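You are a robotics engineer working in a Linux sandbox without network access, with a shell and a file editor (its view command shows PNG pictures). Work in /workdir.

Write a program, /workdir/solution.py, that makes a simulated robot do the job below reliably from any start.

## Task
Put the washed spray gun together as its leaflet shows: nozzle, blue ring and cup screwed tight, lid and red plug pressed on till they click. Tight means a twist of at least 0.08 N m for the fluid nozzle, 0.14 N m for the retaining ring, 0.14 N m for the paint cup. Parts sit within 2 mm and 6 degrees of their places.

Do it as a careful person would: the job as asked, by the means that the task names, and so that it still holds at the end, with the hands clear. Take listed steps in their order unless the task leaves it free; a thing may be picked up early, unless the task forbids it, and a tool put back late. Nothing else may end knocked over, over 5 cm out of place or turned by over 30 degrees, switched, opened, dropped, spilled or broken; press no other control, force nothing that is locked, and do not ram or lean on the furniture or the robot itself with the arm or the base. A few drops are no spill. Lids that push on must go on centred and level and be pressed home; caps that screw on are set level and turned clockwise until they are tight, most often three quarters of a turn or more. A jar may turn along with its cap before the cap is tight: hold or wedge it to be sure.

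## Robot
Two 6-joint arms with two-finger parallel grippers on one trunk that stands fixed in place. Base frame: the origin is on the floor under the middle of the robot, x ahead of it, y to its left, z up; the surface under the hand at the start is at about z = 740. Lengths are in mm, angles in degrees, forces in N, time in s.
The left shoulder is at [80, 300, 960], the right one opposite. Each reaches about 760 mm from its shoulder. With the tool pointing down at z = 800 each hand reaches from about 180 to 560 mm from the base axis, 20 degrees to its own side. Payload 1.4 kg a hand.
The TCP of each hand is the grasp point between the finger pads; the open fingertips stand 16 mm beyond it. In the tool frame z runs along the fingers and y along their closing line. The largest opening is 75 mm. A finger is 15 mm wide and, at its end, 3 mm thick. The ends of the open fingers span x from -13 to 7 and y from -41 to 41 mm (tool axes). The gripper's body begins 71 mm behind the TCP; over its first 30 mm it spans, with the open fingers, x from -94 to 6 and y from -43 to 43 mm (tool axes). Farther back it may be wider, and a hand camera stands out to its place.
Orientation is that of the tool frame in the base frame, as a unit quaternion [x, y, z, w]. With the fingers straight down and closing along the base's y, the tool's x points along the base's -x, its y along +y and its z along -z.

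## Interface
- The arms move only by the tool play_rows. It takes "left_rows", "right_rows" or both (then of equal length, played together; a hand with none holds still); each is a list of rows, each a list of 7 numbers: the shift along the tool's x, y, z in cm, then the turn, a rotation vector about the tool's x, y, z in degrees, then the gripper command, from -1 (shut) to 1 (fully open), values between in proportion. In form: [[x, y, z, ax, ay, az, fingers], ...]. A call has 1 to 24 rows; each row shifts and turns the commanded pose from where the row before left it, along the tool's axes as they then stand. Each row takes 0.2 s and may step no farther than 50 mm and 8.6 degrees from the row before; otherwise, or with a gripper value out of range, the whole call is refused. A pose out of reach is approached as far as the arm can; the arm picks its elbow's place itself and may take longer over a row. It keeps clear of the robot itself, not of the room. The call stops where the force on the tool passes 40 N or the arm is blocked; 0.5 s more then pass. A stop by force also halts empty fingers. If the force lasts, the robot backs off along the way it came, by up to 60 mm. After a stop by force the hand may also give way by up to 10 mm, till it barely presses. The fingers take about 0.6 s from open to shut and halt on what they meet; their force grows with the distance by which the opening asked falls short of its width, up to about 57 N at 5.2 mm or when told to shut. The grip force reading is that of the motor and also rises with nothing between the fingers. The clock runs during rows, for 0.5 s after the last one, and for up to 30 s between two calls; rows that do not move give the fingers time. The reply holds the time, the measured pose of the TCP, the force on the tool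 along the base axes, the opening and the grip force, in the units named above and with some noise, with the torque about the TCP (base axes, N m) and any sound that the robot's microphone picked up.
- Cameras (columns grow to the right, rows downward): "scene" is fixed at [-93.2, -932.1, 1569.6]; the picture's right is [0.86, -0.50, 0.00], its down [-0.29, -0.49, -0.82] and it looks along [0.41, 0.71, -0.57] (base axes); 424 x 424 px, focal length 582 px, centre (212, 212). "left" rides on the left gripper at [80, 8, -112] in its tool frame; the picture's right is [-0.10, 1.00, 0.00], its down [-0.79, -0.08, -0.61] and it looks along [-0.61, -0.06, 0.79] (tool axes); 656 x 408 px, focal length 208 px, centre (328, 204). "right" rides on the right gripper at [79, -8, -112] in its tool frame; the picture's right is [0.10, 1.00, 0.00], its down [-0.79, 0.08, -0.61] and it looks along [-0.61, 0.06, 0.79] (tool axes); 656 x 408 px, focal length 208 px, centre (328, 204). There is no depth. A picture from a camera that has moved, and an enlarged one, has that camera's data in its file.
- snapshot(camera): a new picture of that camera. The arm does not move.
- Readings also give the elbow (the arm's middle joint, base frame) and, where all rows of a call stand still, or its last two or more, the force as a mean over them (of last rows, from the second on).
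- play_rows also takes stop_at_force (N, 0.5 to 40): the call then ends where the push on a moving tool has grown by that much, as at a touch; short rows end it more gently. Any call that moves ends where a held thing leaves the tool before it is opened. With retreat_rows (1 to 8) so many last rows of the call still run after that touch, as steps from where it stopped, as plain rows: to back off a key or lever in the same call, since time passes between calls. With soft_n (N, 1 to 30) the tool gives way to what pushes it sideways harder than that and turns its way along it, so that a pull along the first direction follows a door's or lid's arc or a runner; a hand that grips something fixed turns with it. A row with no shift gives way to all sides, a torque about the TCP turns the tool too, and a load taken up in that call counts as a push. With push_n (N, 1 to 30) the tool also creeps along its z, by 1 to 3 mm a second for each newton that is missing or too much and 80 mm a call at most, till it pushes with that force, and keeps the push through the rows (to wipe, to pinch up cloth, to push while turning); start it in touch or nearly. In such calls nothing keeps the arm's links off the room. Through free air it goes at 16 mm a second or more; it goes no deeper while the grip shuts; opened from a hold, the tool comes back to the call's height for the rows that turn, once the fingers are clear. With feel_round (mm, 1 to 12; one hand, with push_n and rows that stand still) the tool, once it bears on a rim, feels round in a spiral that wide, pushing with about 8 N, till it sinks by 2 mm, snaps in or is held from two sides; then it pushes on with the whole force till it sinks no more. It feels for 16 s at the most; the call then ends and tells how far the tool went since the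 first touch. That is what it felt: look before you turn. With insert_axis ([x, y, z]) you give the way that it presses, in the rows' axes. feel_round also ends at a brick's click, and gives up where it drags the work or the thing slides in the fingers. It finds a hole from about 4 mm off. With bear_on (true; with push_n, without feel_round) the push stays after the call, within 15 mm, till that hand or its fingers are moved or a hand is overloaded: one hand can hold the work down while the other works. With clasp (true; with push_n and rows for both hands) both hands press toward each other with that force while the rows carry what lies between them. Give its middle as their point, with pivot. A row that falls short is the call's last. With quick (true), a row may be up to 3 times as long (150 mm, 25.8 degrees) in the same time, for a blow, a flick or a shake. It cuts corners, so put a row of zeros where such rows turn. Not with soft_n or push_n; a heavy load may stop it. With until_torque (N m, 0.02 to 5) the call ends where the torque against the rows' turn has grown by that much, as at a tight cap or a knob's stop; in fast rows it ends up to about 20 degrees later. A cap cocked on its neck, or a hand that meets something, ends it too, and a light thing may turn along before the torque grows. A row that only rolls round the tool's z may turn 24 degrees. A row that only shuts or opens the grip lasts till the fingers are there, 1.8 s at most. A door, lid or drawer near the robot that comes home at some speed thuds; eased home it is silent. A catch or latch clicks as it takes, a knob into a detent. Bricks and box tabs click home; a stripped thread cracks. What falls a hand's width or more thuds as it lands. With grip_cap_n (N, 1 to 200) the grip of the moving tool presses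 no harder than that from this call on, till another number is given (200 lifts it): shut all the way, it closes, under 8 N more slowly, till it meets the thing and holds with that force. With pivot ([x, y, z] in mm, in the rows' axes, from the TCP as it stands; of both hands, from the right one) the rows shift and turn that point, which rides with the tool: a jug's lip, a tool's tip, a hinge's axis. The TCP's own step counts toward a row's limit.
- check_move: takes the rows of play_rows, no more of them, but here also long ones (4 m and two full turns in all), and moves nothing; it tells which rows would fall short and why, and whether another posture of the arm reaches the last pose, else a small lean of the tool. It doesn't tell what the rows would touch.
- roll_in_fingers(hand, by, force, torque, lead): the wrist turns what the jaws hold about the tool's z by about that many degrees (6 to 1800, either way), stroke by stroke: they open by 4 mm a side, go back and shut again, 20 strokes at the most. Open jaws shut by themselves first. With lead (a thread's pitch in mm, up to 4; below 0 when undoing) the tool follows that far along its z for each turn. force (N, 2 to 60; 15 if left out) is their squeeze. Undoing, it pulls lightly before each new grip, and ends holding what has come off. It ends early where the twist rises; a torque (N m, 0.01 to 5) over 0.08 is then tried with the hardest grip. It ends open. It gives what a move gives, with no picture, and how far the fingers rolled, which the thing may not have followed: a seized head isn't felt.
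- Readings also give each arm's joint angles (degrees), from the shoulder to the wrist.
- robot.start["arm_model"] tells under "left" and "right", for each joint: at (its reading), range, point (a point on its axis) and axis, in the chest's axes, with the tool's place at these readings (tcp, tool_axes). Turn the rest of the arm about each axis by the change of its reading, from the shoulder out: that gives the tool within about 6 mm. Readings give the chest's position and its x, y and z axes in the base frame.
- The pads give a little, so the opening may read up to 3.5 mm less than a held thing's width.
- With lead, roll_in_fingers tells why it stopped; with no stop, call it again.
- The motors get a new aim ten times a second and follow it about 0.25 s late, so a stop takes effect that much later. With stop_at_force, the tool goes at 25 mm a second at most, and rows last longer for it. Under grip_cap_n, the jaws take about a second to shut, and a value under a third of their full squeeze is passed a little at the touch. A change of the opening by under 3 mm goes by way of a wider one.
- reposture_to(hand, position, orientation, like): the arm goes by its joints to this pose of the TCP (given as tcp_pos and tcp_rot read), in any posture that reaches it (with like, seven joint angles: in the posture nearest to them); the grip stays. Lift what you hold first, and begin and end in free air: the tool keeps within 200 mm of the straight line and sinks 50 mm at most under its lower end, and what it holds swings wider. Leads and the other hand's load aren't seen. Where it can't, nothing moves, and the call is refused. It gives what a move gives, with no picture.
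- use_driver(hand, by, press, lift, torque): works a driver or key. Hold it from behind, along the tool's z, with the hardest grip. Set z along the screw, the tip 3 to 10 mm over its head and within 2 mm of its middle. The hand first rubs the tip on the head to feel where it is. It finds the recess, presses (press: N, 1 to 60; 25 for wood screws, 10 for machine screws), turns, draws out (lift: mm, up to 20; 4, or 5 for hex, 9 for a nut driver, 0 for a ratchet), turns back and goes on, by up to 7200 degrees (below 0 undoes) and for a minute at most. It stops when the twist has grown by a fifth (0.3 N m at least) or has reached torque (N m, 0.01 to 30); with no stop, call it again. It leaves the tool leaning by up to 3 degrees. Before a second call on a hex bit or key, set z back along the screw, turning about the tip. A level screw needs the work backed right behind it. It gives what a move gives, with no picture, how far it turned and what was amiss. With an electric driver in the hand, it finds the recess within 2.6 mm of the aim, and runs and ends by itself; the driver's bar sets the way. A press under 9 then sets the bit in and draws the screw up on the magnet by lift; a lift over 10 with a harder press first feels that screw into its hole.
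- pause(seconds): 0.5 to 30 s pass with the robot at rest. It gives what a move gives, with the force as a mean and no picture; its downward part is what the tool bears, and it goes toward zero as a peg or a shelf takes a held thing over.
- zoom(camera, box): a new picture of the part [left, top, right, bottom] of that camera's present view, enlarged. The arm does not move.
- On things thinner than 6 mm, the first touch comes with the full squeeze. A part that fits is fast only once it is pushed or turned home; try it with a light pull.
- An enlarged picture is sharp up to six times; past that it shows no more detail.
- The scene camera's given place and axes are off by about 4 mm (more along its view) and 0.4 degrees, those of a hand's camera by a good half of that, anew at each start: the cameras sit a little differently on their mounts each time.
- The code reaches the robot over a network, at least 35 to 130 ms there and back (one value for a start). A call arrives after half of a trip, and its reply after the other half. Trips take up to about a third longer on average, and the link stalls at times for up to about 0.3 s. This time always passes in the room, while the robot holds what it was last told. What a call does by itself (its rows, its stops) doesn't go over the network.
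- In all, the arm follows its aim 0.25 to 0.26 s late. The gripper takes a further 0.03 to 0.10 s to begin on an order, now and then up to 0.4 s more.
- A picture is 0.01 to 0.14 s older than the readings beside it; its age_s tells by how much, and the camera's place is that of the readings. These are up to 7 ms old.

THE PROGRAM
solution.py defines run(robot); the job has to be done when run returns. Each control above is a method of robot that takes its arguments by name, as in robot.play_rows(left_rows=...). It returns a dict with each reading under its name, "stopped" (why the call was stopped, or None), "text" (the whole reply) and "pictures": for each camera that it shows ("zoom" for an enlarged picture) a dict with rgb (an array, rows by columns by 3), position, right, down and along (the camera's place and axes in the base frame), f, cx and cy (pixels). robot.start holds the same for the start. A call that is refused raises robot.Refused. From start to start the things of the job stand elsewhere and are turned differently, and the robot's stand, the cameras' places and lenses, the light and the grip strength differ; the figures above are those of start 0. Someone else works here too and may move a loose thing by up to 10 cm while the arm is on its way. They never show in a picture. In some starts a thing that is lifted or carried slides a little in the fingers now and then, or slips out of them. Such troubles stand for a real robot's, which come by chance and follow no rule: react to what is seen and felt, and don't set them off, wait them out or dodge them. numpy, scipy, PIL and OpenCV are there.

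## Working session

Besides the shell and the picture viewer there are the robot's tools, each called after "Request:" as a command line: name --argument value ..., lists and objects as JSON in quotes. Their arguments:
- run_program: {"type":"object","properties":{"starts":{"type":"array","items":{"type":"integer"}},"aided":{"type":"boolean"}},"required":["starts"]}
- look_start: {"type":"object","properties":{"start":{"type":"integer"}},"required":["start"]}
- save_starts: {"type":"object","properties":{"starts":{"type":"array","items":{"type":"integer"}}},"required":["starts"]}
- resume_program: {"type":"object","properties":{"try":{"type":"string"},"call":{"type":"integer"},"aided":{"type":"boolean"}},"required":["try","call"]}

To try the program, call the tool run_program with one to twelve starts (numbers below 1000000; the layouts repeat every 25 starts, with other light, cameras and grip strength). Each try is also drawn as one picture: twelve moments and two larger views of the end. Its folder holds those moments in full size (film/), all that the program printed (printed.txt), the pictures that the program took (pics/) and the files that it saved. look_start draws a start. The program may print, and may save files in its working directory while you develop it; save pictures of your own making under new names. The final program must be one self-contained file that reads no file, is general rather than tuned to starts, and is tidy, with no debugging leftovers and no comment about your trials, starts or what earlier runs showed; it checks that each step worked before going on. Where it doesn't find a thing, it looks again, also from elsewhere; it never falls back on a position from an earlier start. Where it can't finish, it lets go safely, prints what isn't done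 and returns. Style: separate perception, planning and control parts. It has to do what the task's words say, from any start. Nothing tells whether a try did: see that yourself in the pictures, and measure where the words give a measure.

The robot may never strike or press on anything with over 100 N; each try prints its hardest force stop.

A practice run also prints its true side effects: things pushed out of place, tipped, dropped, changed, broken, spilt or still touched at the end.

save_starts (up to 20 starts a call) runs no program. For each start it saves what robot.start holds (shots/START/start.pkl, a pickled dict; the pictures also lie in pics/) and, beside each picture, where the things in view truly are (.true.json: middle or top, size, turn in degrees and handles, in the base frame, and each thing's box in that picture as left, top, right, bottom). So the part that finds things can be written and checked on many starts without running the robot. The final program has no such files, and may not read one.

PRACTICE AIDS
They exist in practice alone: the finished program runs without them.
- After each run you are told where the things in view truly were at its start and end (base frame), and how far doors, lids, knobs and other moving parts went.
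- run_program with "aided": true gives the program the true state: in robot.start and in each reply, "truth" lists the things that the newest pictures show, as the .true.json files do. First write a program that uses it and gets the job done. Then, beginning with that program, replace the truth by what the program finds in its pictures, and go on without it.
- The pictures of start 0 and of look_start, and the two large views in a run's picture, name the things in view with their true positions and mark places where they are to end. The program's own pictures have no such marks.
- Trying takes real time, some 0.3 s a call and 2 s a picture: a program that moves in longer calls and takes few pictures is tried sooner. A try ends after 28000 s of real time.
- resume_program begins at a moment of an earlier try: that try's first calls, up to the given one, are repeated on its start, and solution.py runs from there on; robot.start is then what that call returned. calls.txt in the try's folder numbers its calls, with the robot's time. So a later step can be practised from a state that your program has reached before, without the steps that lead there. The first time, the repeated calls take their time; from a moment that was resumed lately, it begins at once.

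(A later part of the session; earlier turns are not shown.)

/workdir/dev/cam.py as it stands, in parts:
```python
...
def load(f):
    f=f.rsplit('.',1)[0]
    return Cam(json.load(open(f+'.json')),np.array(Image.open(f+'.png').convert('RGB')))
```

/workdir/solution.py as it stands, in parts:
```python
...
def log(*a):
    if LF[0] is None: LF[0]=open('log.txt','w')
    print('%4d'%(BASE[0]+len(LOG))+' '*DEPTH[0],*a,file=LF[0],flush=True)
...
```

```bash
cd /workdir && cat src/n_scout.py src/h_bench.py src/e_parts.py src/g_close.py
```

```text
# =====================================================================================
# Control: looking round
# =====================================================================================

SWEEP = (       # poses of the left hand, mirrored for the right: x, y, z, heading, lean, roll
    (330, 300, 960, -10, 45, 0), (370, 150, 1030, -25, 55, 50), (290, 130, 940, -5, 50, -50), (330, 140, 960, -5, 0, 0),
    (400, 60, 990, -10, 20, 0), (340, 80, 1040, -45, 45, 0), (490, 170, 970, -5, 15, 0), (540, 260, 1010, 0, 55, 25),
    (480, 340, 1000, -30, 40, -40), (450, 400, 1020, -35, 60, -20), (380, 270, 950, -50, 20, 20), (280, 250, 1060, 15, 40, -30))


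class Scout:
    """Moves the cameras about to find things, and keeps the bench up to date."""

    def __init__(self, mover, bench):
        self.mover, self.bench = mover, bench
        self.anchors = {}       # for a hand and a place on the gun: the joint angles and the trim at its last good look

    def sweep(self, shift=np.zeros(3)):
        """Pictures of the bench from all round."""
        views = []
        for arm in self.mover.arms:
            side = SIDE[arm.hand]
            arm.set_opening(arm.FULL_OPENING)
            for x, y, z, heading, lean, roll in SWEEP:
                planner = self.mover.planner(arm)
                q = planner.angles(Pose((np.array([x, y, z]) + shift) * [1, side, 1], tool_axes(side * heading, lean, side * roll)))
                path = planner.path(q) if q is not None and planner.clearance(q) > 10 else None
                if path and not arm.go_joints(path, rest=1):
                    views.append(arm.picture())
            self.mover.rest(arm)
        return views

    def calibrate(self, views):
        """Learns from the views where the hands truly are, how the table lies and what stands tall on it."""
        bench, models = self.bench, {arm.hand: arm.model for arm in self.mover.arms}
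        sightings = match_tracks(views)
        if len(sightings) < 500:
            raise Trouble("the pictures show too little to go by")
        points = firm_points(views, sightings, *calibrate(models, views, sightings))
        bench.palettes = {hand: Palette([view for view in views if view.hand == hand], bench.table) for hand in HANDS}
        stand, bench.table = levelling(fit_table(views, bench.palettes, bench.table), np.array([450.0, 0.0]))
        for model in models.values():
            model.stand = stand
        for view in views:
            view.tool, view.camera = stand @ view.tool, stand @ view.camera
        bench.boards = find_boards(stand.out(points), bench.table)

    def survey(self, shift=np.zeros(3)):
        """Finds the gun, if it is not yet known, and all that stands on the table."""
        bench, views = self.bench, self.sweep(shift)
        if not bench.palettes:
            self.calibrate(views)
        volume = Volume(views, bench.palettes, bench.table, [*COLOURS, "table"], Grid(3), 190)
        if not bench.places:
            self.find_gun(volume)
        self.find_parts(volume)

    def find_gun(self, volume):
        shapes, (aside, higher) = {"head": HEAD, "inlet": INLET}, INLET_FROM_HEAD
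        for _, *guesses in volume.gun_candidates():
            self.bench.places = {name: Body(shape, upright(guess)) for (name, shape), guess in zip(shapes.items(), guesses)}
            middle = np.mean(guesses, 0) - 15 * UP
            if all(self.aim_camera(arm, middle, (-10, 0, 10), (25, 35)) for arm in self.mover.arms):
                fits = {name: spot_place([arm.picture_of(body.middle, 42) for arm in self.mover.arms], body.shape, body.pose.p)
                        for name, body in self.bench.places.items()}
                apart = fits["inlet"].body.pose.p - fits["head"].body.pose.p
                if min(fit.support for fit in fits.values()) > FAIR_SUPPORT and np.hypot(np.hypot(*apart[:2]) - aside, apart[2] - higher) < 4:
                    self.bench.places = {name: fit.body for name, fit in fits.items()}
                    return
        self.bench.places = {}
        raise Trouble("the gun is not to be seen")

    def find_parts(self, volume):
        bench = self.bench
        fixed = volume.covered(gun_obstacles(bench.gun), 8) | volume.covered(bench.boards, 12, range(10, 300, 20)) | (volume.seen[1] < 0.5)
        guesses = volume.guesses([part for name, part in PARTS.items() if name not in bench.fitted], fixed)
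        bench.loose = {name: Body(PARTS[name].shape, upright(places[0])) for name, places in guesses.items()}
        for name in sorted(guesses, key=lambda name: -guesses[name][0][1]):
            self.find_part(PARTS[name], guesses[name], 10 + PARTS[name].shape.radius / 2)
        standing = [body_obstacle(body) for name, body in bench.loose.items() if name not in bench.holders]
        bench.clutter = volume.clutter(fixed | volume.covered(standing, 8, (4,)), bench.holders.values())

    def find_part(self, part, guesses, span):
        """Looks closely at each guess in turn, from two sides if need be. Returns whether the part is at one."""
        bench = self.bench
        bench.loose.pop(part.name, None)
        for guess, elsewhere in itertools.product(guesses, (False, True)):
            trials = [Body(part.shape, upright([*guess[:2], bench.table + foot])) for foot in part.feet]
            view = self.view_of(trials[0], span, elsewhere)
            fits = [view and self.spot(view, part, trial, span) for trial in trials]
            if any(fits):
                fit = max(filter(None, fits), key=lambda fit: fit.support + 0.05 * (fit is fits[0]))
                bench.loose[part.name] = fit.body
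                if part.holder and fit is fits[0]:
                    bench.holders[part.name] = disc([*fit.body.pose.p[:2], bench.table], 15, part.holder[1])
                return True
        return False

    def spot(self, view, part, guess, span):
        return spot_part(view, self.bench.palettes[view.hand], part, guess, span, self.bench.table, self.bench.bodies(part.name))

    def all_in_place(self, point):
        """Whether the loose parts near a point still stand where they stood."""
        near = [(name, body) for name, body in self.bench.loose.items() if np.linalg.norm(body.pose.p - point) < 200]
        return all(self.find_part(PARTS[name], [body.pose.p], 6) for name, body in near)

    def aim_camera(self, arm, point, asides, elevations, dislike=lambda eye: 0.0):
        """Sets a camera on a point, from about the side of its shoulder. Returns whether that could be done."""
        planner = self.mover.planner(arm)
        q = planner.viewpoint(point, planner.facing(point) + np.array(asides), elevations, (240, 280, 330), dislike)
        path = None if q is None else planner.path(q)
        return path is not None and (np.abs(q - arm.q).max() < 3 or not arm.go_joints(path))

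    def view_of(self, body, span, elsewhere):
        """An enlarged view of a body on the table, or None. elsewhere: not from where the camera stands."""
        arm = self.mover.nearest_first(body.middle)[0]
        sight, wide, radius = Planner(arm, self.bench.obstacles()), arm.wide_view(), body.shape.reach + span
        line = body.middle - wide.camera.p
        ball = body.middle + radius * np.vstack([np.eye(3), -np.eye(3)])
        fine = np.linalg.norm(line) < 360 and 25 < angle_between(line, -UP) < 62 and in_sight(wide, ball).all()
        if elsewhere or not fine or sight.blockage(wide.camera.p, body) > 0:
            def dislike(eye):
                return 2 * sight.blockage(eye, body) + elsewhere * (angle_between(body.middle - eye, line) < 25)
            self.mover.rest(self.mover.other(arm))
            if not self.aim_camera(arm, body.middle, (0, -20, 20, -40, 40), (45, 58), dislike):
                return None
        return arm.picture_of(body.middle, radius)

    def post_watcher(self, arm, point, apart=60):
        """Sets the other hand's camera where it sees the point from the side of this one's."""
        watcher, facing = self.mover.other(arm), bearing(point - arm.wide_view().camera.p)

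        def dislike(eye):
            return ((abs(wrap(bearing(point - eye) - facing)) - apart) / 30) ** 2
        if watcher.opening > 10:
            watcher.set_opening(4)
        if not self.aim_camera(watcher, point, range(-50, 51, 10), (20, 30), dislike):
            raise Trouble("the other hand finds no place to look from")

    def views_at_gun(self, arm, part, body):
        """Views from both hands of a body at the part's place, set right by that place; and what may hide the body."""
        place = self.bench.stack(part.place, part.name)
        beside = [self.bench.stack(name) for name in self.bench.places if name != part.place]
        heights = [b.pose.p[2] + z for b in (place, body) for z in (b.shape.bottom, b.shape.top)]
        middle = np.array([*place.pose.p[:2], (min(heights) + max(heights)) / 2])
        views = []
        for looker in (arm, self.mover.other(arm)):
            view, other = looker.picture_of(middle, np.ptp(heights) / 2 + 14), self.mover.other(looker)
            view.foreign = (other.tool, other.opening)
            self.set_right(looker, view, part.place, place, beside + [Body(body.shape, body.pose.shifted(1.5 * UP))])
            views.append(view)
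        return views, beside + [place]

    def set_right(self, arm, view, name, place, others):
        """Trims an arm, and its view, by a place on the gun; the less the arm has moved since it last saw that, the less it can be off."""
        last_q, trim = self.anchors.get((arm.hand, name), (None, np.zeros(3)))
        view.camera, view.tool = (pose.shifted(trim - arm.model.trim) for pose in (view.camera, view.tool))
        moved = np.inf if last_q is None else np.abs(arm.q - last_q).max()
        shift = anchor(view, place, min(2 + moved / 12, 6), others) if moved > 0.2 else None
        if shift is not None:
            trim = trim + shift
            self.anchors[arm.hand, name] = arm.q, trim
        arm.model.trim = trim

    def find_held(self, arm, part):
        """Finds how the held part stands at the gun, and so how it lies in the fingers."""
        for apart in (None, 40, 80):
            if apart:
                self.post_watcher(arm, arm.held.pose.p, apart)
            views, others = self.views_at_gun(arm, part, arm.held)
            fit = relate(views, variants(arm.held, (-6, 6), (-24, -16, -8, 8, 16, 24), arm.tool.R[:, 1]), (10, 10, 12), others)
            if fit.support > FAIR_SUPPORT:
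                arm.held = fit.body
                return
        raise Trouble(f"the {part.name} is not to be seen in the fingers")

    def find_fitted(self, arm, part, apart=60):
        """The part as it stands free on the gun, or None."""
        body = self.bench.fitted[part.name]
        self.post_watcher(arm, body.middle, apart)
        views, others = self.views_at_gun(arm, part, body)
        fit = relate(views, variants(body, np.arange(0, part.shape.period, 7.5)), (3, 3, part.entry - part.seat + 2), others)
        return fit.body if fit.support > FAIR_SUPPORT else None


# =====================================================================================
# Perception: what is known of the bench
# =====================================================================================

class Bench:
    def __init__(self, table):
        self.table = table      # its height
        self.palettes = {}      # of each hand's camera
        self.places = {}        # the gun's head and inlet
        self.loose = {}         # parts on the table
        self.fitted = {}        # parts on the gun
        self.holders = {}       # of the parts that came in one
        self.boards, self.clutter = [], []

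    @property
    def gun(self):
        """The frame at the top of the head, with x toward the handle."""
        head, inlet = (self.places[name].pose.p for name in ("head", "inlet"))
        return upright(head, bearing(head - inlet))

    def over_place(self, part, height):
        return self.places[part.place].pose.p + height * UP

    def stack(self, place, without=None):
        """A place on the gun with the parts that are on it."""
        base = self.places[place]
        on_it = [body for name, body in self.fitted.items() if PARTS[name].place == place and name != without]
        return Body(Stack([Body(b.shape, base.pose.inverse() @ b.pose) for b in [base] + on_it]), base.pose)

    def bearings(self, part, body):
        """How far a body is aside of the part's place, how high over it, and how much it is tilted."""
        offset = body.pose.p - self.over_place(part, 0)
        return np.hypot(*offset[:2]), offset[2], angle_between(body.axis, UP)

    def out_of_line(self, body):
        """The turn that would bring a body in line with the gun."""
        return wrap(bearing(self.gun.R[:, 0]) - body.yaw, 180)

    def bodies(self, without=None):
        return [body for name, body in {**self.loose, **self.fitted}.items() if name != without]

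    def obstacles(self, without=None):
        table = block(upright([0, 0, self.table]), (200, 1500), (-1500, 1500), (-60, 0))
        gun = gun_obstacles(self.gun) if self.places else []
        return [table] + gun + self.boards + self.clutter + [body_obstacle(b) for b in self.bodies(without) + list(self.holders.values())]


# =====================================================================================
# The spray gun and its parts
# =====================================================================================

def hexagon_edges(across_flats, height):
    """Edges of a hexagonal prism with two of its corners on the x axis."""
    angles = np.radians(np.arange(0, 420, 60))
    corners = np.c_[np.cos(angles), np.sin(angles)] * across_flats / np.sqrt(3)
    level = [[[*corners[i], z], [*corners[i + 1], z]] for i in range(6) for z in (0, height)]
    return np.array(level + [[[*corner, 0], [*corner, height]] for corner in corners[:6]])


def horn_edges(foot, top, half_width, low, high):
    """Edges of two horns on the x axis; foot and top are their spans along it."""
    edges = []
    for s in (1, -1):
        for y in (half_width, -half_width):
            edges += [[(s * a, y, low), (s * b, y, high)] for a, b in zip(foot, top)]
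            edges.append([(s * x, y, high) for x in top])
        edges += [[(s * x, half_width, high), (s * x, -half_width, high)] for x in top]
    return np.array(edges, float)


@dataclass
class Blob:
    """The bulk of a thing as it looks from afar: a drum or tube of one colour."""
    colour: str
    radius: float
    low: float
    high: float
    hole: float = 0.0


# The two places on the gun that take parts; heights count from their tops.
HEAD = Shape([(0, -43), (14, -43), (18, -34.8), (18, -22.5), (16.8, -20.7), (7, -20.7), (7, -9.5), (5.8, -8.1), (3.7, -8.1), (3.7, -2), (3, 0), (0, 0)],
             rims=(2, 3, 4, 7, 10), plain=(1, 8))
INLET = Shape([(0, -30.5), (10.5, -30.5), (10.5, -12.2), (6.9, -12.2), (6.9, -2), (6.2, 0), (5.1, 0), (4.6, -0.5), (4.6, -14), (0, -14)],
              rims=(1, 2, 5, 6))
HEAD_BLOB, INLET_BLOB = Blob("steel", 15, -70, -18), Blob("yellow", 8, -32, -6)
HEAD_HEIGHT = 181.0                 # of the gun on its stand
INLET_FROM_HEAD = (85.0, -52.5)     # how far aside and how much higher


@dataclass(eq=False)
class Part:
    """A loose part. Heights on it count from its lowest point, heights on the gun from the top of its place."""
    name: str
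    shape: Shape
    blob: Blob
    place: str
    width: float        # where the fingers take it
    pinch: float        # the height of the fingers' lowest corner on it
    squeeze: float      # N
    entry: float        # where it first meets what it goes on or into
    rest: float         # how far it can be lowered
    seat: float         # where it ends
    fit: str = "set"    # set, screw or press
    torque: float = 0.0                 # N m; well over what makes it tight, since friction blurs the reading
    holder: tuple = ()                  # how high it stands in its holder, and the height of that holder

    @property
    def feet(self):
        """The heights above the table at which it may stand."""
        return [*self.holder[:1], 0.0]

    @property
    def by_flats(self):
        return self.shape.period == 60

    @property
    def lined_up(self):
        """Whether it has to stand in line with the gun."""
        return self.shape.period == 180


PARTS = {part.name: part for part in (      # in the leaflet's order
    Part("gasket", Shape([(7.3, 0), (16.5, 0), (16.5, 3.6), (16.1, 4), (8.1, 4), (7.3, 3.2)], rims=(1, 3, 4)),
         Blob("white", 15, 0, 4, hole=8), "head", width=33, pinch=-2.5, squeeze=8, entry=-8, rest=-17.5, seat=-20.7, holder=(16, 8)),
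    Part("baffle", Shape([(7.5, 0), (16.5, 0), (16.5, 8.2), (16.1, 8.6), (8, 8.6), (7.5, 8.1)], rims=(1, 3, 4)),
         Blob("black", 15, 0, 8), "head", width=33, pinch=1.8, squeeze=15, entry=-8, rest=-16.7, seat=-16.7),
    Part("nozzle", Shape([(0, 0), (9.4, 0), (9.4, 10), (8.5, 10), (8.5, 12), (1.25, 19.6), (1.25, 22.4), (0, 22.4)],
                         rims=(3, 6), lines=hexagon_edges(19, 10), period=60, plain=(1,)),
         Blob("steel", 8, 2, 14), "head", width=19, pinch=2.5, squeeze=20, entry=0, rest=-5, seat=-8.1, fit="screw", torque=0.3),
    Part("air cap", Shape([(2.1, 0), (16.5, 0), (16.5, 3), (14.3, 3), (14.3, 21), (12, 25), (2.1, 25)], rims=(1, 2, 5, 6), soft=(4,),
                          lines=horn_edges((7.3, 13.4), (10.9, 13.2), 3.4, 25, 35.2), period=180,
                          blocks=(((8.3, -3.4, 25), (13.2, 3.4, 35.2)), ((-13.2, -3.4, 25), (-8.3, 3.4, 35.2)))),
         Blob("yellow", 13, 2, 25), "head", width=28.6, pinch=6, squeeze=15, entry=4, rest=-8.1, seat=-8.1),
    Part("ring", Shape([(18.5, 0), (21.1, 0), (22, 0.9), (22, 18.1), (19.35, 24), (14.8, 24), (14.8, 21), (18.5, 21)], rims=(2, 4, 5), soft=(3,)),
         Blob("blue", 20, 2, 22), "head", width=44, pinch=4, squeeze=20, entry=6, rest=-21, seat=-25, fit="screw", torque=0.42),
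    Part("filter", Shape([(0, 0), (2.9, 0), (4.25, 2), (4.25, 10.7), (6, 10.7), (6, 26), (4.5, 28), (0, 28)], rims=(4, 6), soft=(1, 2)),
         Blob("yellow", 5, 12, 27), "inlet", width=12, pinch=14, squeeze=10, entry=0, rest=-10.7, seat=-10.7, holder=(11, 22)),
    Part("cup", Shape([(9, 0), (11, 0), (11, 14), (25, 32), (25, 85), (23.7, 85), (23.7, 32), (9, 14)], rims=(1, 4, 5), soft=(3,)),
         Blob("steel", 23, 35, 83), "inlet", width=50, pinch=45, squeeze=20, entry=0, rest=-9, seat=-12.2, fit="screw", torque=0.42, holder=(8, 22)),
    Part("strainer", Shape([(0, 0), (20, 0), (21.5, 2), (21.5, 12), (25, 12), (25, 21), (18.9, 21), (18.9, 2), (0, 2)], rims=(2, 4, 5, 6)),
         Blob("green", 24, 8, 20, hole=17), "inlet", width=50, pinch=13.5, squeeze=12, entry=72.8, rest=60.8, seat=60.8),
    Part("lid", Shape([(25.5, 0), (28.5, 0), (28.5, 15.9), (26, 18.5), (7, 18.5), (7, 22), (3.9, 22), (3, 21), (3, 15), (25.5, 15)],
                      rims=(1, 2, 3, 4, 5, 6)),
         Blob("black", 26, 0, 17), "inlet", width=57, pinch=3, squeeze=25, entry=81.8, rest=67.8, seat=66.4, fit="press"),
    Part("plug", Shape([(0, 0), (1.8, 0), (3.05, 1.5), (3.05, 6), (7, 6), (7, 16.3), (5.5, 18), (0, 18)], rims=(4, 6), soft=(2,)),
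         Blob("red", 6, 7, 17), "inlet", width=14, pinch=8, squeeze=20, entry=88.4, rest=83.4, seat=82.4, fit="press", holder=(6, 12)),
)}


# =====================================================================================
# Perception: close looks
# =====================================================================================

FAIR_SUPPORT = 0.42     # the share of an outline that has to lie on edges


def colour_match(view, palette, part, body, others):
    """The share of the part's bulk that has its colour."""
    blob, angles = part.blob, np.radians(np.arange(0, 360, 20))
    points = body.pose.out([(r * np.cos(a), r * np.sin(a), z) for a in angles
                            for r in np.linspace(max(blob.hole, blob.radius / 2), blob.radius, 3) for z in np.linspace(blob.low, blob.high, 4)])
    points = points[in_sight(view, points, others)]
    if len(points) < 10:
        return 0.0
    return float(sample(colour_shares(view, palette, [blob.colour])[0], view.project(points)[0][None]).mean())


def disc(place, radius, height):
    return Body(Shape([(0, 0), (radius, 0), (radius, height), (0, height)], rims=()), upright(place))


def variants(body, yaws=(), tilts=(), about=None):
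    """The body, and the same turned by these yaws (if they would show) or tilted about an axis."""
    turns = [UP * yaw for yaw in yaws if body.shape.period] + [about * tilt for tilt in tilts]
    return [body] + [body.turned(by) for by in turns if by.any()]


def spot_part(view, palette, part, guess, span, table, others):
    """The fit of the part where it stands within the span of the guess; or None."""
    if part.holder and guess.pose.p[2] > table + part.holder[0] / 2:
        others = others + [disc([*guess.pose.p[:2], table], 40, part.holder[1])]
    body = search([view], variants(guess, np.arange(0, part.shape.period, 7.5)), (span, span, 0), others)
    fit = refine([view], body, [2, 2, 1, 0, 0, 5], others)
    good = fit.support > FAIR_SUPPORT and fit.count > 60 and colour_match(view, palette, part, fit.body, others) > 0.25
    return fit if good else None


def spot_place(views, shape, guess):
    """A place on the gun, from views on both sides of it."""
    body = search(views, [Body(shape, upright(guess))], (16, 16, 10))
    fits = [refine([view], search([view], [body], (2, 2, 2)), [1, 1, 1, 0, 0, 0]) for view in views]
    middles = np.array([fit.body.middle for fit in fits])
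    rays = unit(middles - [view.camera.p for view in views])
    firm = np.eye(3) - 0.97 * rays[:, :, None] * rays[:, None]
    middle = np.linalg.solve(firm.sum(0), (firm @ middles[..., None]).sum(0))[:, 0]
    return Fit(Body(shape, upright(middle - shape.middle)), min(fit.support for fit in fits), min(fit.count for fit in fits))


def anchor(view, place, span, others):
    """Shifts the view, across its line of sight, so that it shows the place where that is known to be. Returns the shift, or None."""
    ray = unit(place.middle - view.camera.p)
    across = np.eye(3) - np.outer(ray, ray)
    found = search([view], [place], (span,) * 3, others)
    fit = refine([view], Body(place.shape, place.pose.shifted(across @ (found.pose.p - place.pose.p))), [1, 1, 1, 0, 0, 0], others, reach=1.0)
    if fit.support < FAIR_SUPPORT or fit.count < 40:
        return None
    shift = across @ (place.pose.p - fit.body.pose.p)
    view.camera, view.tool = view.camera.shifted(shift), view.tool.shifted(shift)
    return shift


def relate(views, trials, spans, others):
    """Fits a part that is about as one of the trial bodies, most likely as the first."""
    fits = [refine(views, body, [2, 2, 2, 3, 3, 5], others, reach=2.0) for body in (trials[0], search(views, trials, spans, others))]
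    return fits[1] if fits[1].support > fits[0].support + 0.03 else fits[0]
```

```bash
cd /workdir && cat dev/rec.py dev/x.py dev/shots.py dev/calls.py dev/ed.py dev/lib.py; ls runs | tail -20
```

```text
import pickle,glob,traceback,time,functools
from PIL import Image
np.set_printoptions(precision=2,suppress=True,linewidth=250)
LOG=[];VIEWS=[];BASE=[0];SHOTS=[];DEPTH=[0];CUR={};LF=[None]
def log(*a):
    if LF[0] is None: LF[0]=open('log.txt','w')
    print('%4d'%(BASE[0]+len(LOG))+' '*DEPTH[0],*a,file=LF[0],flush=True)
class Rec:
    def __init__(s,robot,start=None): s.r=robot; s.start=start or robot.start; s.Refused=robot.Refused; s.truth=robot.start.get('truth')
    def __getattr__(s,n):
        f=getattr(s.r,n)
        def g(**k):
            o=f(**k)
            LOG.append((n,k,{a:b for a,b in o.items() if a!='pictures'}))
            if 'truth' in o: s.truth=o['truth']
            for l in o.get('text','').split('\n'):
                if l and not l.startswith(('t:','left_','right_','chest','picture','zoom','taken')) and 'allow a turn' not in l and 'cx and cy' not in l and 'taken' not in l: log('   >>',l[:160].replace('; the commanded pose is now the measured one',''))
            return o
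        return g
_pic=Arm.picture
def _picture(s,box=None):
    v=_pic(s,box); v.call=BASE[0]+len(LOG); VIEWS.append(v); return v
Arm.picture=_picture
def SHAPES(): return {**{n:p.shape for n,p in PARTS.items()},'head':HEAD,'inlet':INLET}
def sname(sh): return next((n for n,s in SHAPES().items() if s is sh),None)
def plain(o):
    if isinstance(o,Shape): return ('S',sname(o),o.profile)
    if type(o).__name__ in ('Pose','Body','Obstacle','Grasp','Palette','Bench','Stack'): return ('O',type(o).__name__,{k:plain(v) for k,v in vars(o).items()})
    if isinstance(o,dict): return {k:plain(v) for k,v in o.items()}
    if isinstance(o,list): return [plain(v) for v in o]
    return o
def unplain(o):
    if isinstance(o,tuple) and o and isinstance(o[0],str):
        if o[0]=='S': return SHAPES()[o[1]] if o[1] else Shape(o[2],rims=())
        if o[0]=='O': c=globals()[o[1]];x=c.__new__(c);vars(x).update(unplain(o[2]));return x
    if isinstance(o,dict): return {k:unplain(v) for k,v in o.items()}
    if isinstance(o,list): return [unplain(v) for v in o]
    return o
def mark(J,tag):
    n=BASE[0]+len(LOG);log('== mark',tag,'call',n,'t',LOG and LOG[-1][2].get('t'),'cpu',round(time.process_time()))
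    st={k:v for k,v in J.mover.arms[0].robot.start.items()}
    st['pictures']={k:{**v,'rgb':np.zeros_like(v['rgb'])} for k,v in st['pictures'].items()}
    import gzip
    pickle.dump(dict(n=n,start=st,anchors=J.scout.anchors,bench=plain(vars(J.bench)),job={k:plain(v) for k,v in vars(J).items() if k not in('bench','mover','scout')},arms=[plain({**{k:v for k,v in vars(a).items() if k not in('robot','model','chain')},'params':a.model.params,'stand':a.model.stand,'trim':a.model.trim}) for a in J.mover.arms]),gzip.open(f'mark_{n}.pkl','wb'))
def restore(robot,run,n):
    import gzip
    d=pickle.load(gzip.open(f'/workdir/runs/{run}/mark_{n}.pkl','rb'));BASE[0]=d['n']
    J=Job(Rec(robot,d['start']));vars(J.bench).update(unplain(d['bench']));vars(J).update(unplain(d['job']));J.scout.anchors=d['anchors']
    for a,v in zip(J.mover.arms,d['arms']):
        v=unplain(v);a.model.params=v.pop('params');a.model.stand=v.pop('stand');a.model.trim=v.pop('trim');vars(a).update(v)
    return J
def show(views,bodies,text=''):
    for v in views:
        im=v.rgb.copy()
        for b,col in zip(bodies,[(255,0,255),(0,255,255)]+[(255,255,0)]*9):
            _,px,_=seen_outline(v,b,1.2,[o for o in bodies if o is not b])
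            for p in px: cv2.circle(im,tuple(np.round(p*16).astype(int).tolist()),12,col,-1,cv2.LINE_AA,4)
        im=np.ascontiguousarray(im[::-1,::-1]);cv2.putText(im,f'{v.call} {text}',(4,22),0,.7,(255,255,0),2)
        Image.fromarray(im).save(f'shot{v.call:04d}.jpg',quality=88)
def dump():
    vs=[dict(f=v.f,centre=v.centre,hand=v.hand,q=v.q,slack=v.slack,opening=v.opening,tool=(v.tool.p,v.tool.R),camera=(v.camera.p,v.camera.R),call=v.call,foreign=v.foreign and (v.foreign[0].p,v.foreign[0].R,v.foreign[1])) for v in VIEWS]
    pickle.dump(dict(log=LOG,views=vs,cases=CASES),open('log.pkl','wb'))
CASES=[]
TN={'gasket':'head gasket','baffle':'air baffle','nozzle':'fluid nozzle','air cap':'air cap','ring':'retaining ring','filter':'stick filter','cup':'paint cup','strainer':'paint strainer','lid':'cup lid','plug':'vent plug'}
def tr(name):
    t=[t for t in CUR['J'].mover.arms[0].robot.truth or [] if TN.get(name)==t['name']]
    return 'TRUE %d %d %d y%d t%d'%(*t[0]['centre'][:2],t[0]['foot_top_z'][0],t[0]['yaw'],t[0]['tilt']) if t else ''
def short(o):
    if isinstance(o,Fit): return f'Fit({short(o.body)} s{o.support:.2f} n{o.count})'
    if isinstance(o,Body): return f'{sname(o.shape)}{o.pose.p} y{o.yaw:.1f} t{angle_between(o.axis,UP):.1f}'
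    if isinstance(o,Part): return o.name
    if isinstance(o,Arm): return o.hand
    if isinstance(o,Grasp): return f'Grasp(take {o.take:.0f} lean {o.lean} open {o.opening} lift {o.lift} put {o.put:.0f} span {np.array(o.span)})'
    if isinstance(o,Pose): return f'P{o.p}'
    if isinstance(o,(float,np.floating)): return f'{o:.2f}'
    if isinstance(o,(list,tuple)): return '['+' '.join(short(x) for x in o[:4])+']'
    if isinstance(o,(int,str,bool,np.bool_,np.ndarray,np.integer)) or o is None: return str(o)
    return '_'
def trace(owner,name,after=None,enter=False):
    g=globals();f=g[name] if owner is None else getattr(owner,name,None)
    if f is None: return
    @functools.wraps(f)
    def w(*a,**k):
        if enter: log(name,*[short(x) for x in a[owner is not None:]]);DEPTH[0]+=1
        try: r=f(*a,**k)
        except Trouble as e: log('!!',name,e);raise
        finally: DEPTH[0]-=enter
        if after:
            t=after(r,*a,**k)
            if t is not None: log(name+':',t)
        return r
    if owner is None: g[name]=w
    else: setattr(owner,name,w)
def rel(part,body):
    b=CUR['J'].bench;return f'{body.pose.p-b.over_place(part,0)} tilt {body.axis[:2]/RAD}'+(f' line {b.out_of_line(body):.1f}' if part.lined_up else '')
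def st(F):
    a=F.arm;return (rel(F.part,a.held) if a.load else '')+f' F{a.force} T{a.torque[2]} op{a.opening} '+tr(F.part.name)
def _spot(r,view,palette,part,guess,span,*a):
    show([view],[r.body if r else guess],part.name+(' %.2f'%r.support if r else ' NONE'))
    return f'{part.name} {view.hand} guess {guess.pose.p} -> '+(f'{r.body.pose.p-guess.pose.p} y{r.body.yaw:.0f} s{r.support:.2f} n{r.count} c{CUR.get("c",0):.2f} ' if r else f'NONE ({short(CUR.get("fit"))} c{CUR.get("c",0):.2f}) ')+tr(part.name)
trace(None,'spot_part',_spot)
trace(None,'colour_match',lambda r,*a:CUR.update(c=r))
trace(None,'refine',lambda r,*a,**k:CUR.update(fit=r))
trace(None,'spot_place',lambda r,views,*a:(show(views,[r.body]),short(r))[1])
trace(None,'anchor',lambda r,view,place,span,*a:f'{view.hand} {r} span {span:.1f} s{CUR["fit"].support:.2f} n{CUR["fit"].count}')
def _relate(r,views,trials,spans,others):
    n=sname(r.body.shape);show(views,[r.body,others[-1]],n+' %.2f'%r.support)
    CASES.append(dict(calls=[v.call for v in views],trials=plain(trials),spans=spans,others=plain(others),out=plain(r.body),truth=tr(n)))
    return f'{n} {rel(PARTS[n],r.body)} moved {r.body.pose.p-trials[0].pose.p} s{r.support:.2f} n{r.count} {tr(n)}'
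trace(None,'relate',_relate)
for n in ('survey','find_gun','find_parts','all_in_place'): trace(Scout,n,enter=True)
trace(Scout,'calibrate',lambda r,s,v:f'{len(v)} views table {s.bench.table:.1f} boards {len(s.bench.boards)}')
trace(Scout,'find_parts',lambda r,s,v:'clutter '+' '.join(str(np.r_[o.pose.p[:2],2*np.array(o.half)].astype(int)) for o in s.bench.clutter))
trace(Scout,'aim_camera',lambda r,s,arm,point,*a:f'{arm.hand} {r} heading {bearing(point-arm.wide_view().camera.p):.0f} dist {np.linalg.norm(point-arm.wide_view().camera.p):.0f}')
trace(Fitter,'choose_grasp',lambda r,F,*a:f'{r} {short(F.arm)} {short(F.grasp)}')
for n in ('pick','bring','set_on','line_up','lower','press_home','start_thread','let_go','strokes','is_seated'): trace(Fitter,n,lambda r,F,*a,**k:short(r)+' '+st(F),enter=n not in('lower','let_go'))
trace(Fitter,'stroke',lambda r,F,pose,body,angle,gently:f'asked {angle:.0f} turned {r[0]:.0f} {r[1]} end F{LOG[-2][2][F.arm.hand+"_force"]} T{LOG[-2][2][F.arm.hand+"_wrist_torque"][2]} op{LOG[-2][2][F.arm.hand+"_opening"]} '+tr(F.part.name)+(' cap '+tr('air cap') if F.part.name=='ring' else ''))
trace(Arm,'take',lambda r,a,part,body:f'op{a.opening} F{a.force}')
trace(Arm,'settle',lambda r,a,*x,**k:None if np.linalg.norm(r)<1.7 else f'miss {r} F{a.force}')
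trace(Planner,'best_turning',lambda r,*a:short(r))
_mount=Job.mount
def mount(J,name,*a):
    mark(J,name);log('MOUNT',name,*a);DEPTH[0]=1
    try: return _mount(J,name,*a)
    except Trouble as e: log('!! TROUBLE',name,e);raise
    finally: DEPTH[0]=0
Job.mount=mount
_init=Job.__init__
def _jinit(J,robot): _init(J,robot);CUR['J']=J
Job.__init__=_jinit
_run=run
def run(robot):
    try:
        if RESUME: restore(robot,*RESUME).carry_out()
        else: _run(Rec(robot))
    except Exception: t=traceback.format_exc();log(t);print(t[-90:])
    log('END cpu',round(time.process_time()),CUR['J'].done);print('done',len(CUR['J'].done));dump()
RESUME=None
import sys,glob;sys.path.insert(0,'/workdir/dev')
from mont import mont
n=sys.argv[1].split('_');run=glob.glob(f'/workdir/runs/{int(n[0]):03d}_'+(f'start{n[1]}' if len(n)>1 else '*'))[0]
want=[]
for x in sys.argv[2].split(','):
    a=x.split('-');want+=range(int(a[0]),int(a[-1])+1)
fs=[f for c in want for f in glob.glob(run+f'/shot{c:04d}.jpg')];a=[int(x) for x in sys.argv[3:]]+[None]*2
mont(fs,a[0] or 4,a[1] or 400,lab=False);print(len(fs))
import sys;sys.path.insert(0,'/workdir/dev')
from lib import *
run=rundir(sys.argv[1]);D=pickle.load(open(run+'/log.pkl','rb'));a,b=int(sys.argv[2]),int(sys.argv[3]);base=int(sys.argv[4]) if len(sys.argv)>4 else 0
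for i in range(a-base,b-base+1):
    n,k,r=D['log'][i-1]
    h='left' if 'left_rows' in k else 'right' if 'right_rows' in k else None
    if not h: print(i+base,n);continue
    print(i+base,h,len(k[h+'_rows']),{x:y for x,y in k.items() if 'rows' not in x},r[h+'_tcp_pos'],r[h+'_joint angles'],r[h+'_force'],r[h+'_wrist_torque'],r[h+'_opening'],[l for l in r['text'].split('\n') if l.split(':')[0] not in r and 'allow a turn' not in l])
def sub(f,a,b):
    f='/workdir/'+(f if '/' in f else 'src/'+f);s=open(f).read();assert s.count(a)==1,(f,a,s.count(a));open(f,'w').write(s.replace(a,b))
def span(f,a,b,new):
    f='/workdir/'+(f if '/' in f else 'src/'+f);s=open(f).read();assert s.count(a)==1,(f,a,s.count(a));i=s.index(a);j=len(s) if b is None else s.index(b,i+1);open(f,'w').write(s[:i]+new+s[j:])
import glob,pickle,json,os,sys,time
_ns=globals()
for _f in sorted(glob.glob('/workdir/src/*.py')): exec(compile(open(_f).read(),_f,'exec'),_ns)
from PIL import Image
np.set_printoptions(precision=2,suppress=True,linewidth=200)
sys.path.insert(0,'/workdir/dev')
from mont import mont
def lastrun(): return sorted(glob.glob('/workdir/runs/*'))[-1]
def rundir(n):
    n=str(n).split('_');return glob.glob(f'/workdir/runs/{int(n[0]):03d}_'+(f'start{n[1]}' if len(n)>1 else '*'))[0]
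def truth(s):
    T={}
    for c in ('scene','left','right'):
        d=json.load(open(f'/workdir/shots/{s}/pics/000_{c}.true.json'))
        for t in (d if isinstance(d,list) else d['things']): T[t['name']]=t
    return T
def loadrun(n,imgs=True):
    run=rundir(n);D=pickle.load(open(run+'/log.pkl','rb'));fs=[f for f in sorted(glob.glob(run+'/pics/*.png'),key=lambda f:int(os.path.basename(f).split('_')[0])) if not os.path.basename(f).startswith('000_')]
    fs=fs[len(fs)-len(D['views']):];V=[]
    for d,f in zip(D['views'],fs):
        v=View(np.array(Image.open(f).convert('RGB')) if imgs else None,d['f'],d['centre'],d['hand'],d['q'],d['slack'],d['opening'],Pose(*d['tool']),Pose(*d['camera']));v.file=f;v.call=d['call'];V.append(v)
    return D,V
def draw(v,bodies,others=(),col=(255,0,255),up=1,crop=None):
    im=cv2.resize(v.rgb,None,fx=up,fy=up,interpolation=cv2.INTER_CUBIC)
    for b in bodies:
        _,px,_=seen_outline(v,b,.7,[o for o in list(others)+list(bodies) if o is not b])
        for p in (px+.5)*up-.5: cv2.circle(im,tuple(np.round(p*16).astype(int).tolist()),16,col,-1,cv2.LINE_AA,4)
    if crop:
        c,d=v.project(bodies[0].middle);r=crop*v.f/d*up;c=c*up
        im=cv2.warpAffine(im,np.array([[1,0,r-c[0]],[0,1,r-c[1]]]),(int(2*r),int(2*r)))
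    return im
NAMES={'gasket':'head gasket','baffle':'air baffle','nozzle':'fluid nozzle','air cap':'air cap','ring':'retaining ring','filter':'stick filter','cup':'paint cup','strainer':'paint strainer','lid':'cup lid','plug':'vent plug'}
def survey(s,level=True):
    D,V=loadrun(f'24_{s}');C=pickle.load(open(f'/workdir/cache/cal{s}.pkl','rb'))
    for v,c in zip(V,C['views']): v.tool,v.camera=Pose(*c[:2]),Pose(*c[2:])
    if level:
        T=pickle.load(open(f'/workdir/cache/tab{s}.pkl','rb'));st=C['stand']=Pose(*T['stand']);C['table']=T['table'];C['X']=st.out(C['X']);C['P']={}
        for h in HANDS: C['P'][h]=p=Palette.__new__(Palette);vars(p).update(T['P'][h])
        for v in V: v.tool,v.camera=st@v.tool,st@v.camera
    return V,C
def truepos(s):
    T=truth(s);return {n:np.array([*T[m]['centre'][:2],T[m]['foot_top_z'][0]]) for n,m in NAMES.items() if m in T}
021_start1
022_start1
023_start1
024_start0
024_start1
024_start10
024_start11
024_start2
024_start3
024_start4
024_start5
024_start6
024_start7
024_start8
024_start9
025_start1
025_start2
026_start1
026_start2
026_start3
```

```bash
cd /workdir && cat runs/026_start3/log.txt | cut -c1-220 | tail -75; python3 dev/calls.py 26_3 205 216
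```

```text
 176   spot_part: nozzle left guess [515.56 120.83 732.28] -> [ 0.03  0.52 -0.05] y28 s0.71 n372 c0.76 TRUE 506 139 740 y-119 t0
 177   spot_part: air cap left guess [574.07  97.19 732.28] -> [ 0.08  0.47 -1.74] y49 s0.58 n401 c0.87 TRUE 565 119 740 y-128 t0
 177  choose_grasp: True left Grasp(take -32 lean 35 open 31.0 lift [ 0.   0.  44.9] put -42 span [-82.03  -2.03])
 177  pick
 180   spot_part: nozzle left guess [515.59 121.35 732.23] -> [ 0.96  1.2  -0.43] y28 s0.77 n370 c0.79 TRUE 506 139 740 y-119 t0
 190   spot_part: nozzle left guess [516.55 122.55 731.8 ] -> [ 0.37  0.09 -0.75] y29 s0.78 n363 c0.75 TRUE 506 139 740 y-119 t0
 191   take: op18.4 F[-0.6 -0.3 -0.1]
 193  pick: None [  41.69  197.41 -122.57] tilt [ 0.11 -0.04] F[-0.2 -0.1 -2.1] T0.01 op18.4 TRUE 507 140 799 y-119 t0
 193  bring
 195   aim_camera: right True heading 19 dist 332
 196   anchor: left None span 2.1 s0.33 n566
 197   anchor: right [-0.68  1.71 -0.23] span 2.2 s0.48 n607
 197   relate: nozzle [-1.28  0.16 25.38] tilt [ 0.15 -0.35] moved [ 0.46 -0.21 -0.32] s0.54 n459 TRUE 472 -62 947 y-130 t0
 198  bring: None [-0.15  0.64  5.31] tilt [ 0.24 -0.32] F[ 5.3 -4.2  1.6] T-0.01 op18.4 TRUE 475 -60 926 y-130 t0
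 198  set_on
 198   line_up 3
 202    anchor: left [-0.27 -0.49  0.23] span 2.6 s0.64 n544
 203    relate: nozzle [ 0.15 -0.44  3.08] tilt [-0.76  0.39] moved [-0.05  0.12  0.24] s0.70 n448 TRUE 475 -61 924 y-130 t0
 203   line_up: None [ 0.15 -0.44  3.08] tilt [-0.76  0.39] F[ 0.2 -0.6  1.5] T0.03 op18.4 TRUE 475 -61 924 y-130 t0
 208   lower: -3.89 [ 0.14  0.56 -4.92] tilt [-0.29  0.03] F[ 1.7 -1.8  6.1] T-0.01 op18.4 TRUE 475 -60 916 y-130 t0
 210   anchor: left [-0.28 -0.3   0.01] span 2.0 s0.71 n494
 211   relate: nozzle [-0.14  0.27 -4.52] tilt [-0.39 -0.29] moved [ 0.03  0.08 -0.08] s0.72 n449 TRUE 475 -60 916 y-130 t0
 211  set_on: None [-0.14  0.27 -4.52] tilt [-0.39 -0.29] F[-2.7  1.8 -2.6] T0.01 op18.4 TRUE 475 -60 916 y-130 t0
 211  start_thread
 213  start_thread: None [ -8.81   8.84 -29.85] tilt [ 3.11 -3.57] F[ 12.8 -11.1 -11.4] T0.1 op18.4 TRUE 475 -60 916 y-169 t0
 214  !! let_go a pose is out of reach
 214  !! TROUBLE nozzle a pose is out of reach
 214 Traceback (most recent call last):
  File "solution.py", line 2123, in keep_trying
    return self.mount(name, attempt)
           ~~~~~~~~~~^^^^^^^^^^^^^^^
  File "solution.py", line 2304, in mount
    try: return _mount(J,name,*a)
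                ~~~~~~^^^^^^^^^^^
  File "solution.py", line 2146, in mount
    fitter.let_go(part.rest if part.fit == "screw" else part.seat)
    ~~~~~~~~~~~~~^^^^^^^^^^^^^^^^^^^^^^^^^^^^^^^^^^^^^^^^^^^^^^^^^
  File "solution.py", line 2265, in w
    try: r=f(*a,**k)
           ~^^^^^^^^
  File "solution.py", line 2017, in let_go
    self.withdraw()
    ~~~~~~~~~~~~~^^
  File "solution.py", line 2012, in withdraw
    arm.go_line(arm.tool.shifted(UP * (stack.pose.p[2] + stack.shape.top + 20 - arm.tool.out(FINGER_CORNER)[2])), 40)
    ~~~~~~~~~~~^^^^^^^^^^^^^^^^^^^^^^^^^^^^^^^^^^^^^^^^^^^^^^^^^^^^^^^^^^^^^^^^^^^^^^^^^^^^^^^^^^^^^^^^^^^^^^^^^^^^^^
  File "solution.py", line 1578, in go_line
    return self.follow([blend(start, goal, t) for t in eased(int(np.ceil(count + 1.5)))], start, **options)
           ~~~~~~~~~~~^^^^^^^^^^^^^^^^^^^^^^^^^^^^^^^^^^^^^^^^^^^^^^^^^^^^^^^^^^^^^^^^^^^^^^^^^^^^^^^^^^^^^
  File "solution.py", line 1566, in follow
    q = self.angles_for(pose, before)
  File "solution.py", line 1556, in angles_for
    raise Trouble("a pose is out of reach")
<run_path>.Trouble: a pose is out of reach

During handling of the above exception, another exception occurred:

Traceback (most recent call last):
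  File "solution.py", line 2315, in run
    else: _run(Rec(robot))
          ~~~~^^^^^^^^^^^^
  File "solution.py", line 2179, in run
    Job(robot).carry_out()
    ~~~~~~~~~~~~~~~~~~~~^^
  File "solution.py", line 2115, in carry_out
    self.keep_trying(name)
    ~~~~~~~~~~~~~~~~^^^^^^
  File "solution.py", line 2126, in keep_trying
    self.recover(name)
    ~~~~~~~~~~~~^^^^^^
  File "solution.py", line 2170, in recover
    raise RuntimeError("no recovery yet")
RuntimeError: no recovery yet

 214 END cpu 52 ['gasket', 'baffle']
205 left 3 {'stop_at_force': 15} [475.9, -44.0, 932.5] [39.7, 46.0, 0.0, 53.1, 51.8, 90.6, 1.1] [1.6, -0.6, 0.4] [0.03, 0.01, 0.01] 18.4 []
206 left 3 {'stop_at_force': 15} [475.9, -43.9, 929.9] [39.7, 46.1, 0.0, 53.6, 51.3, 90.6, 1.1] [-0.6, -0.1, 0.4] [0.03, -0.02, 0.0] 18.4 []
207 left 3 {'stop_at_force': 15} [475.6, -44.8, 927.7] [39.7, 45.9, 0.0, 54.4, 50.6, 90.5, 1.1] [3.1, -2.9, 4.0] [-0.02, -0.03, 0.01] 18.4 []
208 left 2 {'stop_at_force': 15} [475.1, -45.1, 927.6] [39.8, 45.8, 0.0, 54.6, 50.4, 90.5, 1.1] [1.7, -1.8, 6.1] [-0.01, -0.01, -0.01] 18.4 []
209 left 1 {} [475.5, -44.8, 928.1] [39.8, 45.8, 0.0, 54.5, 50.5, 90.5, 1.1] [-2.7, 1.8, -2.6] [0.05, 0.0, 0.01] 18.4 []
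210 zoom
211 zoom
212 right 8 {} [314.4, -333.5, 1007.1] [-7.8, -22.7, 0.0, 119.3, 52.0, 87.1, -9.1] [-2.5, 0.0, -1.4] [-0.01, -0.04, -0.04] 4.0 []
213 left 9 {'until_torque': 0.3} [467.8, -35.6, 906.7] [35.3, 60.9, 0.0, 29.8, 73.7, 67.8, -37.8] [12.8, -11.1, -11.4] [0.26, 0.31, 0.1] 18.4 []
214 left 2 {'grip_cap_n': 200} [476.9, -43.0, 926.3] [35.1, 59.2, 0.0, 29.3, 71.6, 66.8, -37.9] [6.3, -4.4, 3.1] [0.08, -0.05, 0.06] 31.4 []Traceback (most recent call last):
  File "/workdir/dev/calls.py", line 5, in <module>
    n,k,r=D['log'][i-1]
          ~~~~~~~~^^^^^
IndexError: list index out of range
```

View /workdir/start0/pics/000_scene.png

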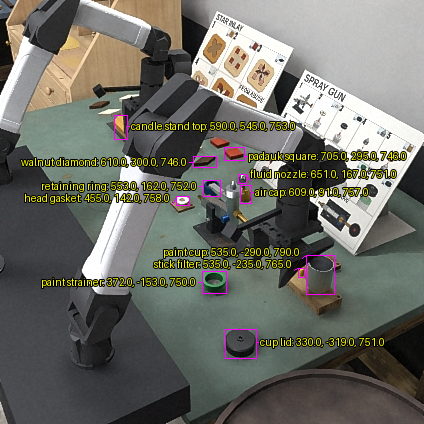

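```bash
cd /workdir && python3 - <<'E'
import pickle
D=pickle.load(open('runs/026_start3/log.pkl','rb'))
n,k,r=D['log'][212]
print(k);print(r['text'])
n,k2,r=D['log'][213];print(k2);print(r['text'])
open('solution.py','w').write(f'''
def run(robot):
    rows={k['left_rows']!r}
    def p(r): print(r['t'],r['left_tcp_pos'],r['left_joint angles'],r['left_force'],r['left_wrist_torque'],r['left_opening'],r['stopped'])
    p(robot.start)
    p(robot.play_rows(left_rows=rows,until_torque=0.3))
    for i in range(3): p(robot.play_rows(left_rows=[[0]*6+[-1]]))
    p(robot.pause(seconds=2))
''')
E
tail -5 runs/026_start3/calls.txt
```

```text
{'left_rows': [[0.06, 0.13, 0.25, 1.74, 0.1, 1.59, -1.0], [0.02, 0.01, -0.0, 2.51, 0.13, 3.54, -1.0], [0.03, 0.01, -0.0, 3.15, 0.17, 4.42, -1.0], [0.02, 0.0, 0.01, 3.15, 0.15, 4.43, -1.0], [0.02, 0.01, 0.0, 3.14, 0.12, 4.43, -1.0], [-0.01, 0.0, -0.03, 3.13, 0.09, 4.45, -1.0], [-0.01, 0.0, -0.05, 3.13, 0.08, 4.45, -1.0], [-0.01, 0.0, -0.04, 2.5, 0.07, 3.58, -1.0], [-0.01, -0.0, -0.02, 1.26, 0.04, 1.79, -1.0]], 'until_torque': 0.3}
t: 296.6
left_tcp_pos: [467.8, -35.6, 906.7]
left_tcp_rot: [0.6, 0.765, -0.188, 0.137]
left_force: [12.8, -11.1, -11.4]
left_wrist_torque: [0.26, 0.31, 0.1]
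left_opening: 18.4
left_gripper_force: 16.8
left_joint angles: [35.3, 60.9, 0.0, 29.8, 73.7, 67.8, -37.8]
left_elbow: [264.0, 155.2, 1087.8]
right_tcp_pos: [314.4, -334.0, 1007.3]
right_tcp_rot: [-0.018, 0.962, -0.016, 0.271]
right_force: [-1.4, 0.9, -2.1]
right_wrist_torque: [0.01, -0.06, -0.04]
right_opening: 4.0
right_gripper_force: 0.1
right_joint angles: [-7.9, -22.7, 0.0, 119.2, 52.0, 87.0, -9.2]
right_elbow: [-20.9, -289.0, 1204.0]
left joints allow a turn about the tool's z of: [80.0, -10.0]
chest position: [0.1, -0.1, 960.0]
chest axes: [[1.0, 0.0, -0.0003], [0.0, 1.0, 0.0001], [0.0003, -0.0001, 1.0]]
{'left_rows': [[0.0, 0.0, 0.0, 0.0, 0.0, 0.0, -0.17333333333333334], [0.0, 0.0, 0.0, 0.0, 0.0, 0.0, -0.17333333333333334]], 'grip_cap_n': 200}
t: 297.8
left_tcp_pos: [476.9, -43.0, 926.3]
left_tcp_rot: [0.602, 0.755, -0.194, 0.174]
left_force: [6.3, -4.4, 3.1]
left_mean force: [7.25, -5.22, 0.24]
left_wrist_torque: [0.08, -0.05, 0.06]
left_opening: 31.4
left_gripper_force: 0.0
left_joint angles: [35.1, 59.2, 0.0, 29.3, 71.6, 66.8, -37.9]
left_elbow: [262.0, 157.8, 1095.2]
right_tcp_pos: [314.5, -334.0, 1007.4]
right_tcp_rot: [-0.018, 0.962, -0.016, 0.271]
right_force: [-0.6, 0.3, -1.7]
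right_mean force: [-1.6, 0.57, -2.03]
right_wrist_torque: [-0.01, -0.02, -0.08]
right_opening: 4.0
right_gripper_force: 0.1
right_joint angles: [-7.9, -22.7, 0.0, 119.2, 52.0, 87.0, -9.2]
right_elbow: [-20.9, -289.0, 1204.0]
left joints allow a turn about the tool's z of: [80.0, -10.0]
chest position: [-0.1, 0.0, 960.0]
chest axes: [[1.0, 0.0, 0.0001], [0.0, 1.0, 0.0], [-0.0001, 0.0, 1.0]]
210 291.2 s zoom
211 291.4 s zoom
212 294.1 s play_rows
213 296.6 s play_rows
214 297.8 s play_rows
```

Request:
resume_program --try "026_start3" --call 212

```text
start 3: the program ran to its end; ended at 302 s after 5 calls; force stops 0; side effects: gun nozzle is still touched; picture: runs/027_start3/film.png
truly, at the start (base frame, mm): head gasket middle [455.0, 142.0, 758.0], turned -90.0 degrees; air baffle middle [424.0, 82.0, 744.0], turned -81.0 degrees; air cap middle [565.0, 119.0, 757.0], turned -128.0 degrees; stick filter middle [535.0, -235.0, 765.0], turned -90.0 degrees; paint strainer middle [409.0, -179.0, 750.0], turned -114.0 degrees; fluid nozzle middle [506.0, 139.0, 751.0], turned -119.0 degrees; retaining ring middle [714.0, 126.0, 752.0], turned -115.0 degrees; paint cup middle [535.0, -290.0, 790.0], turned -90.0 degrees; cup lid middle [333.0, -321.0, 751.0], turned -63.0 degrees; vent plug middle [620.0, -225.0, 755.0], turned -90.0 degrees; holly diamond middle [500.0, 300.0, 746.0], turned -7.0 degrees; walnut diamond middle [495.0, 370.0, 746.0], turned 5.0 degrees; walnut diamond middle [610.0, 300.0, 746.0], turned 3.0 degrees; holly diamond middle [605.0, 370.0, 746.0], turned -4.0 degrees; padauk square middle [705.0, 295.0, 746.0], turned -95.0 degrees; candle stand top middle [590.0, 545.0, 753.0], turned -90.0 degrees
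truly, at the end (base frame, mm): head gasket middle [475.0, -60.0, 902.0], turned -109.0 degrees; air baffle middle [475.0, -60.0, 908.0], turned -90.0 degrees; air cap middle [565.0, 119.0, 757.0], turned -128.0 degrees; stick filter middle [535.0, -235.0, 765.0], turned -90.0 degrees; paint strainer middle [409.0, -179.0, 750.0], turned -114.0 degrees; fluid nozzle middle [475.0, -60.0, 927.0], turned -169.0 degrees; retaining ring middle [714.0, 126.0, 752.0], turned -115.0 degrees; paint cup middle [535.0, -290.0, 790.0], turned -90.0 degrees; cup lid middle [333.0, -321.0, 751.0], turned -63.0 degrees; vent plug middle [620.0, -225.0, 755.0], turned -90.0 degrees; holly diamond middle [500.0, 300.0, 746.0], turned -7.0 degrees; spray gun leaflet middle [863.0, -181.0, 873.0], turned -93.0 degrees; walnut diamond middle [610.0, 300.0, 746.0], turned 3.0 degrees
294.1 [475.6, -45.0, 928.0] [39.8, 45.8, 0.0, 54.5, 50.5, 90.5, 1.1] [-2.3, 1.6, -1.6] [-0.02, -0.04, 0.02] 18.4 None
296.6 [469.2, -36.5, 913.1] [35.2, 59.8, 0.0, 30.5, 73.0, 67.5, -37.7] [10.0, -10.3, -7.7] [0.27, 0.32, 0.1] 18.5 None
297.6 [480.9, -47.2, 932.7] [35.1, 57.7, 0.0, 31.3, 68.9, 66.4, -37.7] [4.0, -2.3, 8.0] [0.05, 0.02, 0.05] 18.4 None
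298.4 [480.3, -46.6, 930.8] [35.1, 57.7, 0.0, 31.7, 68.9, 66.3, -37.7] [-5.9, 4.8, 0.0] [-0.03, -0.09, 0.1] 18.4 None
299.2 [480.3, -46.6, 930.8] [35.1, 57.7, 0.0, 31.7, 68.9, 66.3, -37.7] [-6.8, 3.7, 1.3] [-0.02, -0.07, 0.06] 18.4 None
301.8 [480.3, -46.5, 930.8] [35.1, 57.7, 0.0, 31.6, 68.9, 66.3, -37.7] [-5.9, 3.2, 0.6] [-0.04, -0.06, 0.05] 18.4 None
```

```bash
cd /workdir && python3 - <<'E'
import pickle
D=pickle.load(open('runs/026_start3/log.pkl','rb'))
n,k,r=D['log'][212]
open('solution.py','w').write(f'''
import numpy as np
def run(robot):
    rows={k['left_rows']!r}
    def p(r): print(r['t'],r['left_tcp_pos'],r['left_joint angles'],r['left_force'],r['left_wrist_torque'],r['left_opening'],r['stopped'])
    def s():
        r=robot.zoom(camera='left',box=[220,200,440,337]);print(r.get('t'),np.round(r['pictures']['zoom']['position'],1))
    s()
    p(robot.play_rows(left_rows=rows,until_torque=0.3))
    for i in range(5): s()
    p(robot.pause(seconds=1))
    s()
    back=[[-x for x in r[:6]]+[-1] for r in rows[:0:-1]]
    print('back, plain');p(robot.play_rows(left_rows=back));p(robot.pause(seconds=1))
    print('forth, plain');p(robot.play_rows(left_rows=rows[1:]));p(robot.pause(seconds=1))
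    print('back, torque');p(robot.play_rows(left_rows=back,until_torque=0.3));p(robot.pause(seconds=1))
    print('forth, torque');p(robot.play_rows(left_rows=rows[1:],until_torque=0.3));p(robot.pause(seconds=1))
''')
E
```

```text
(no output)
```

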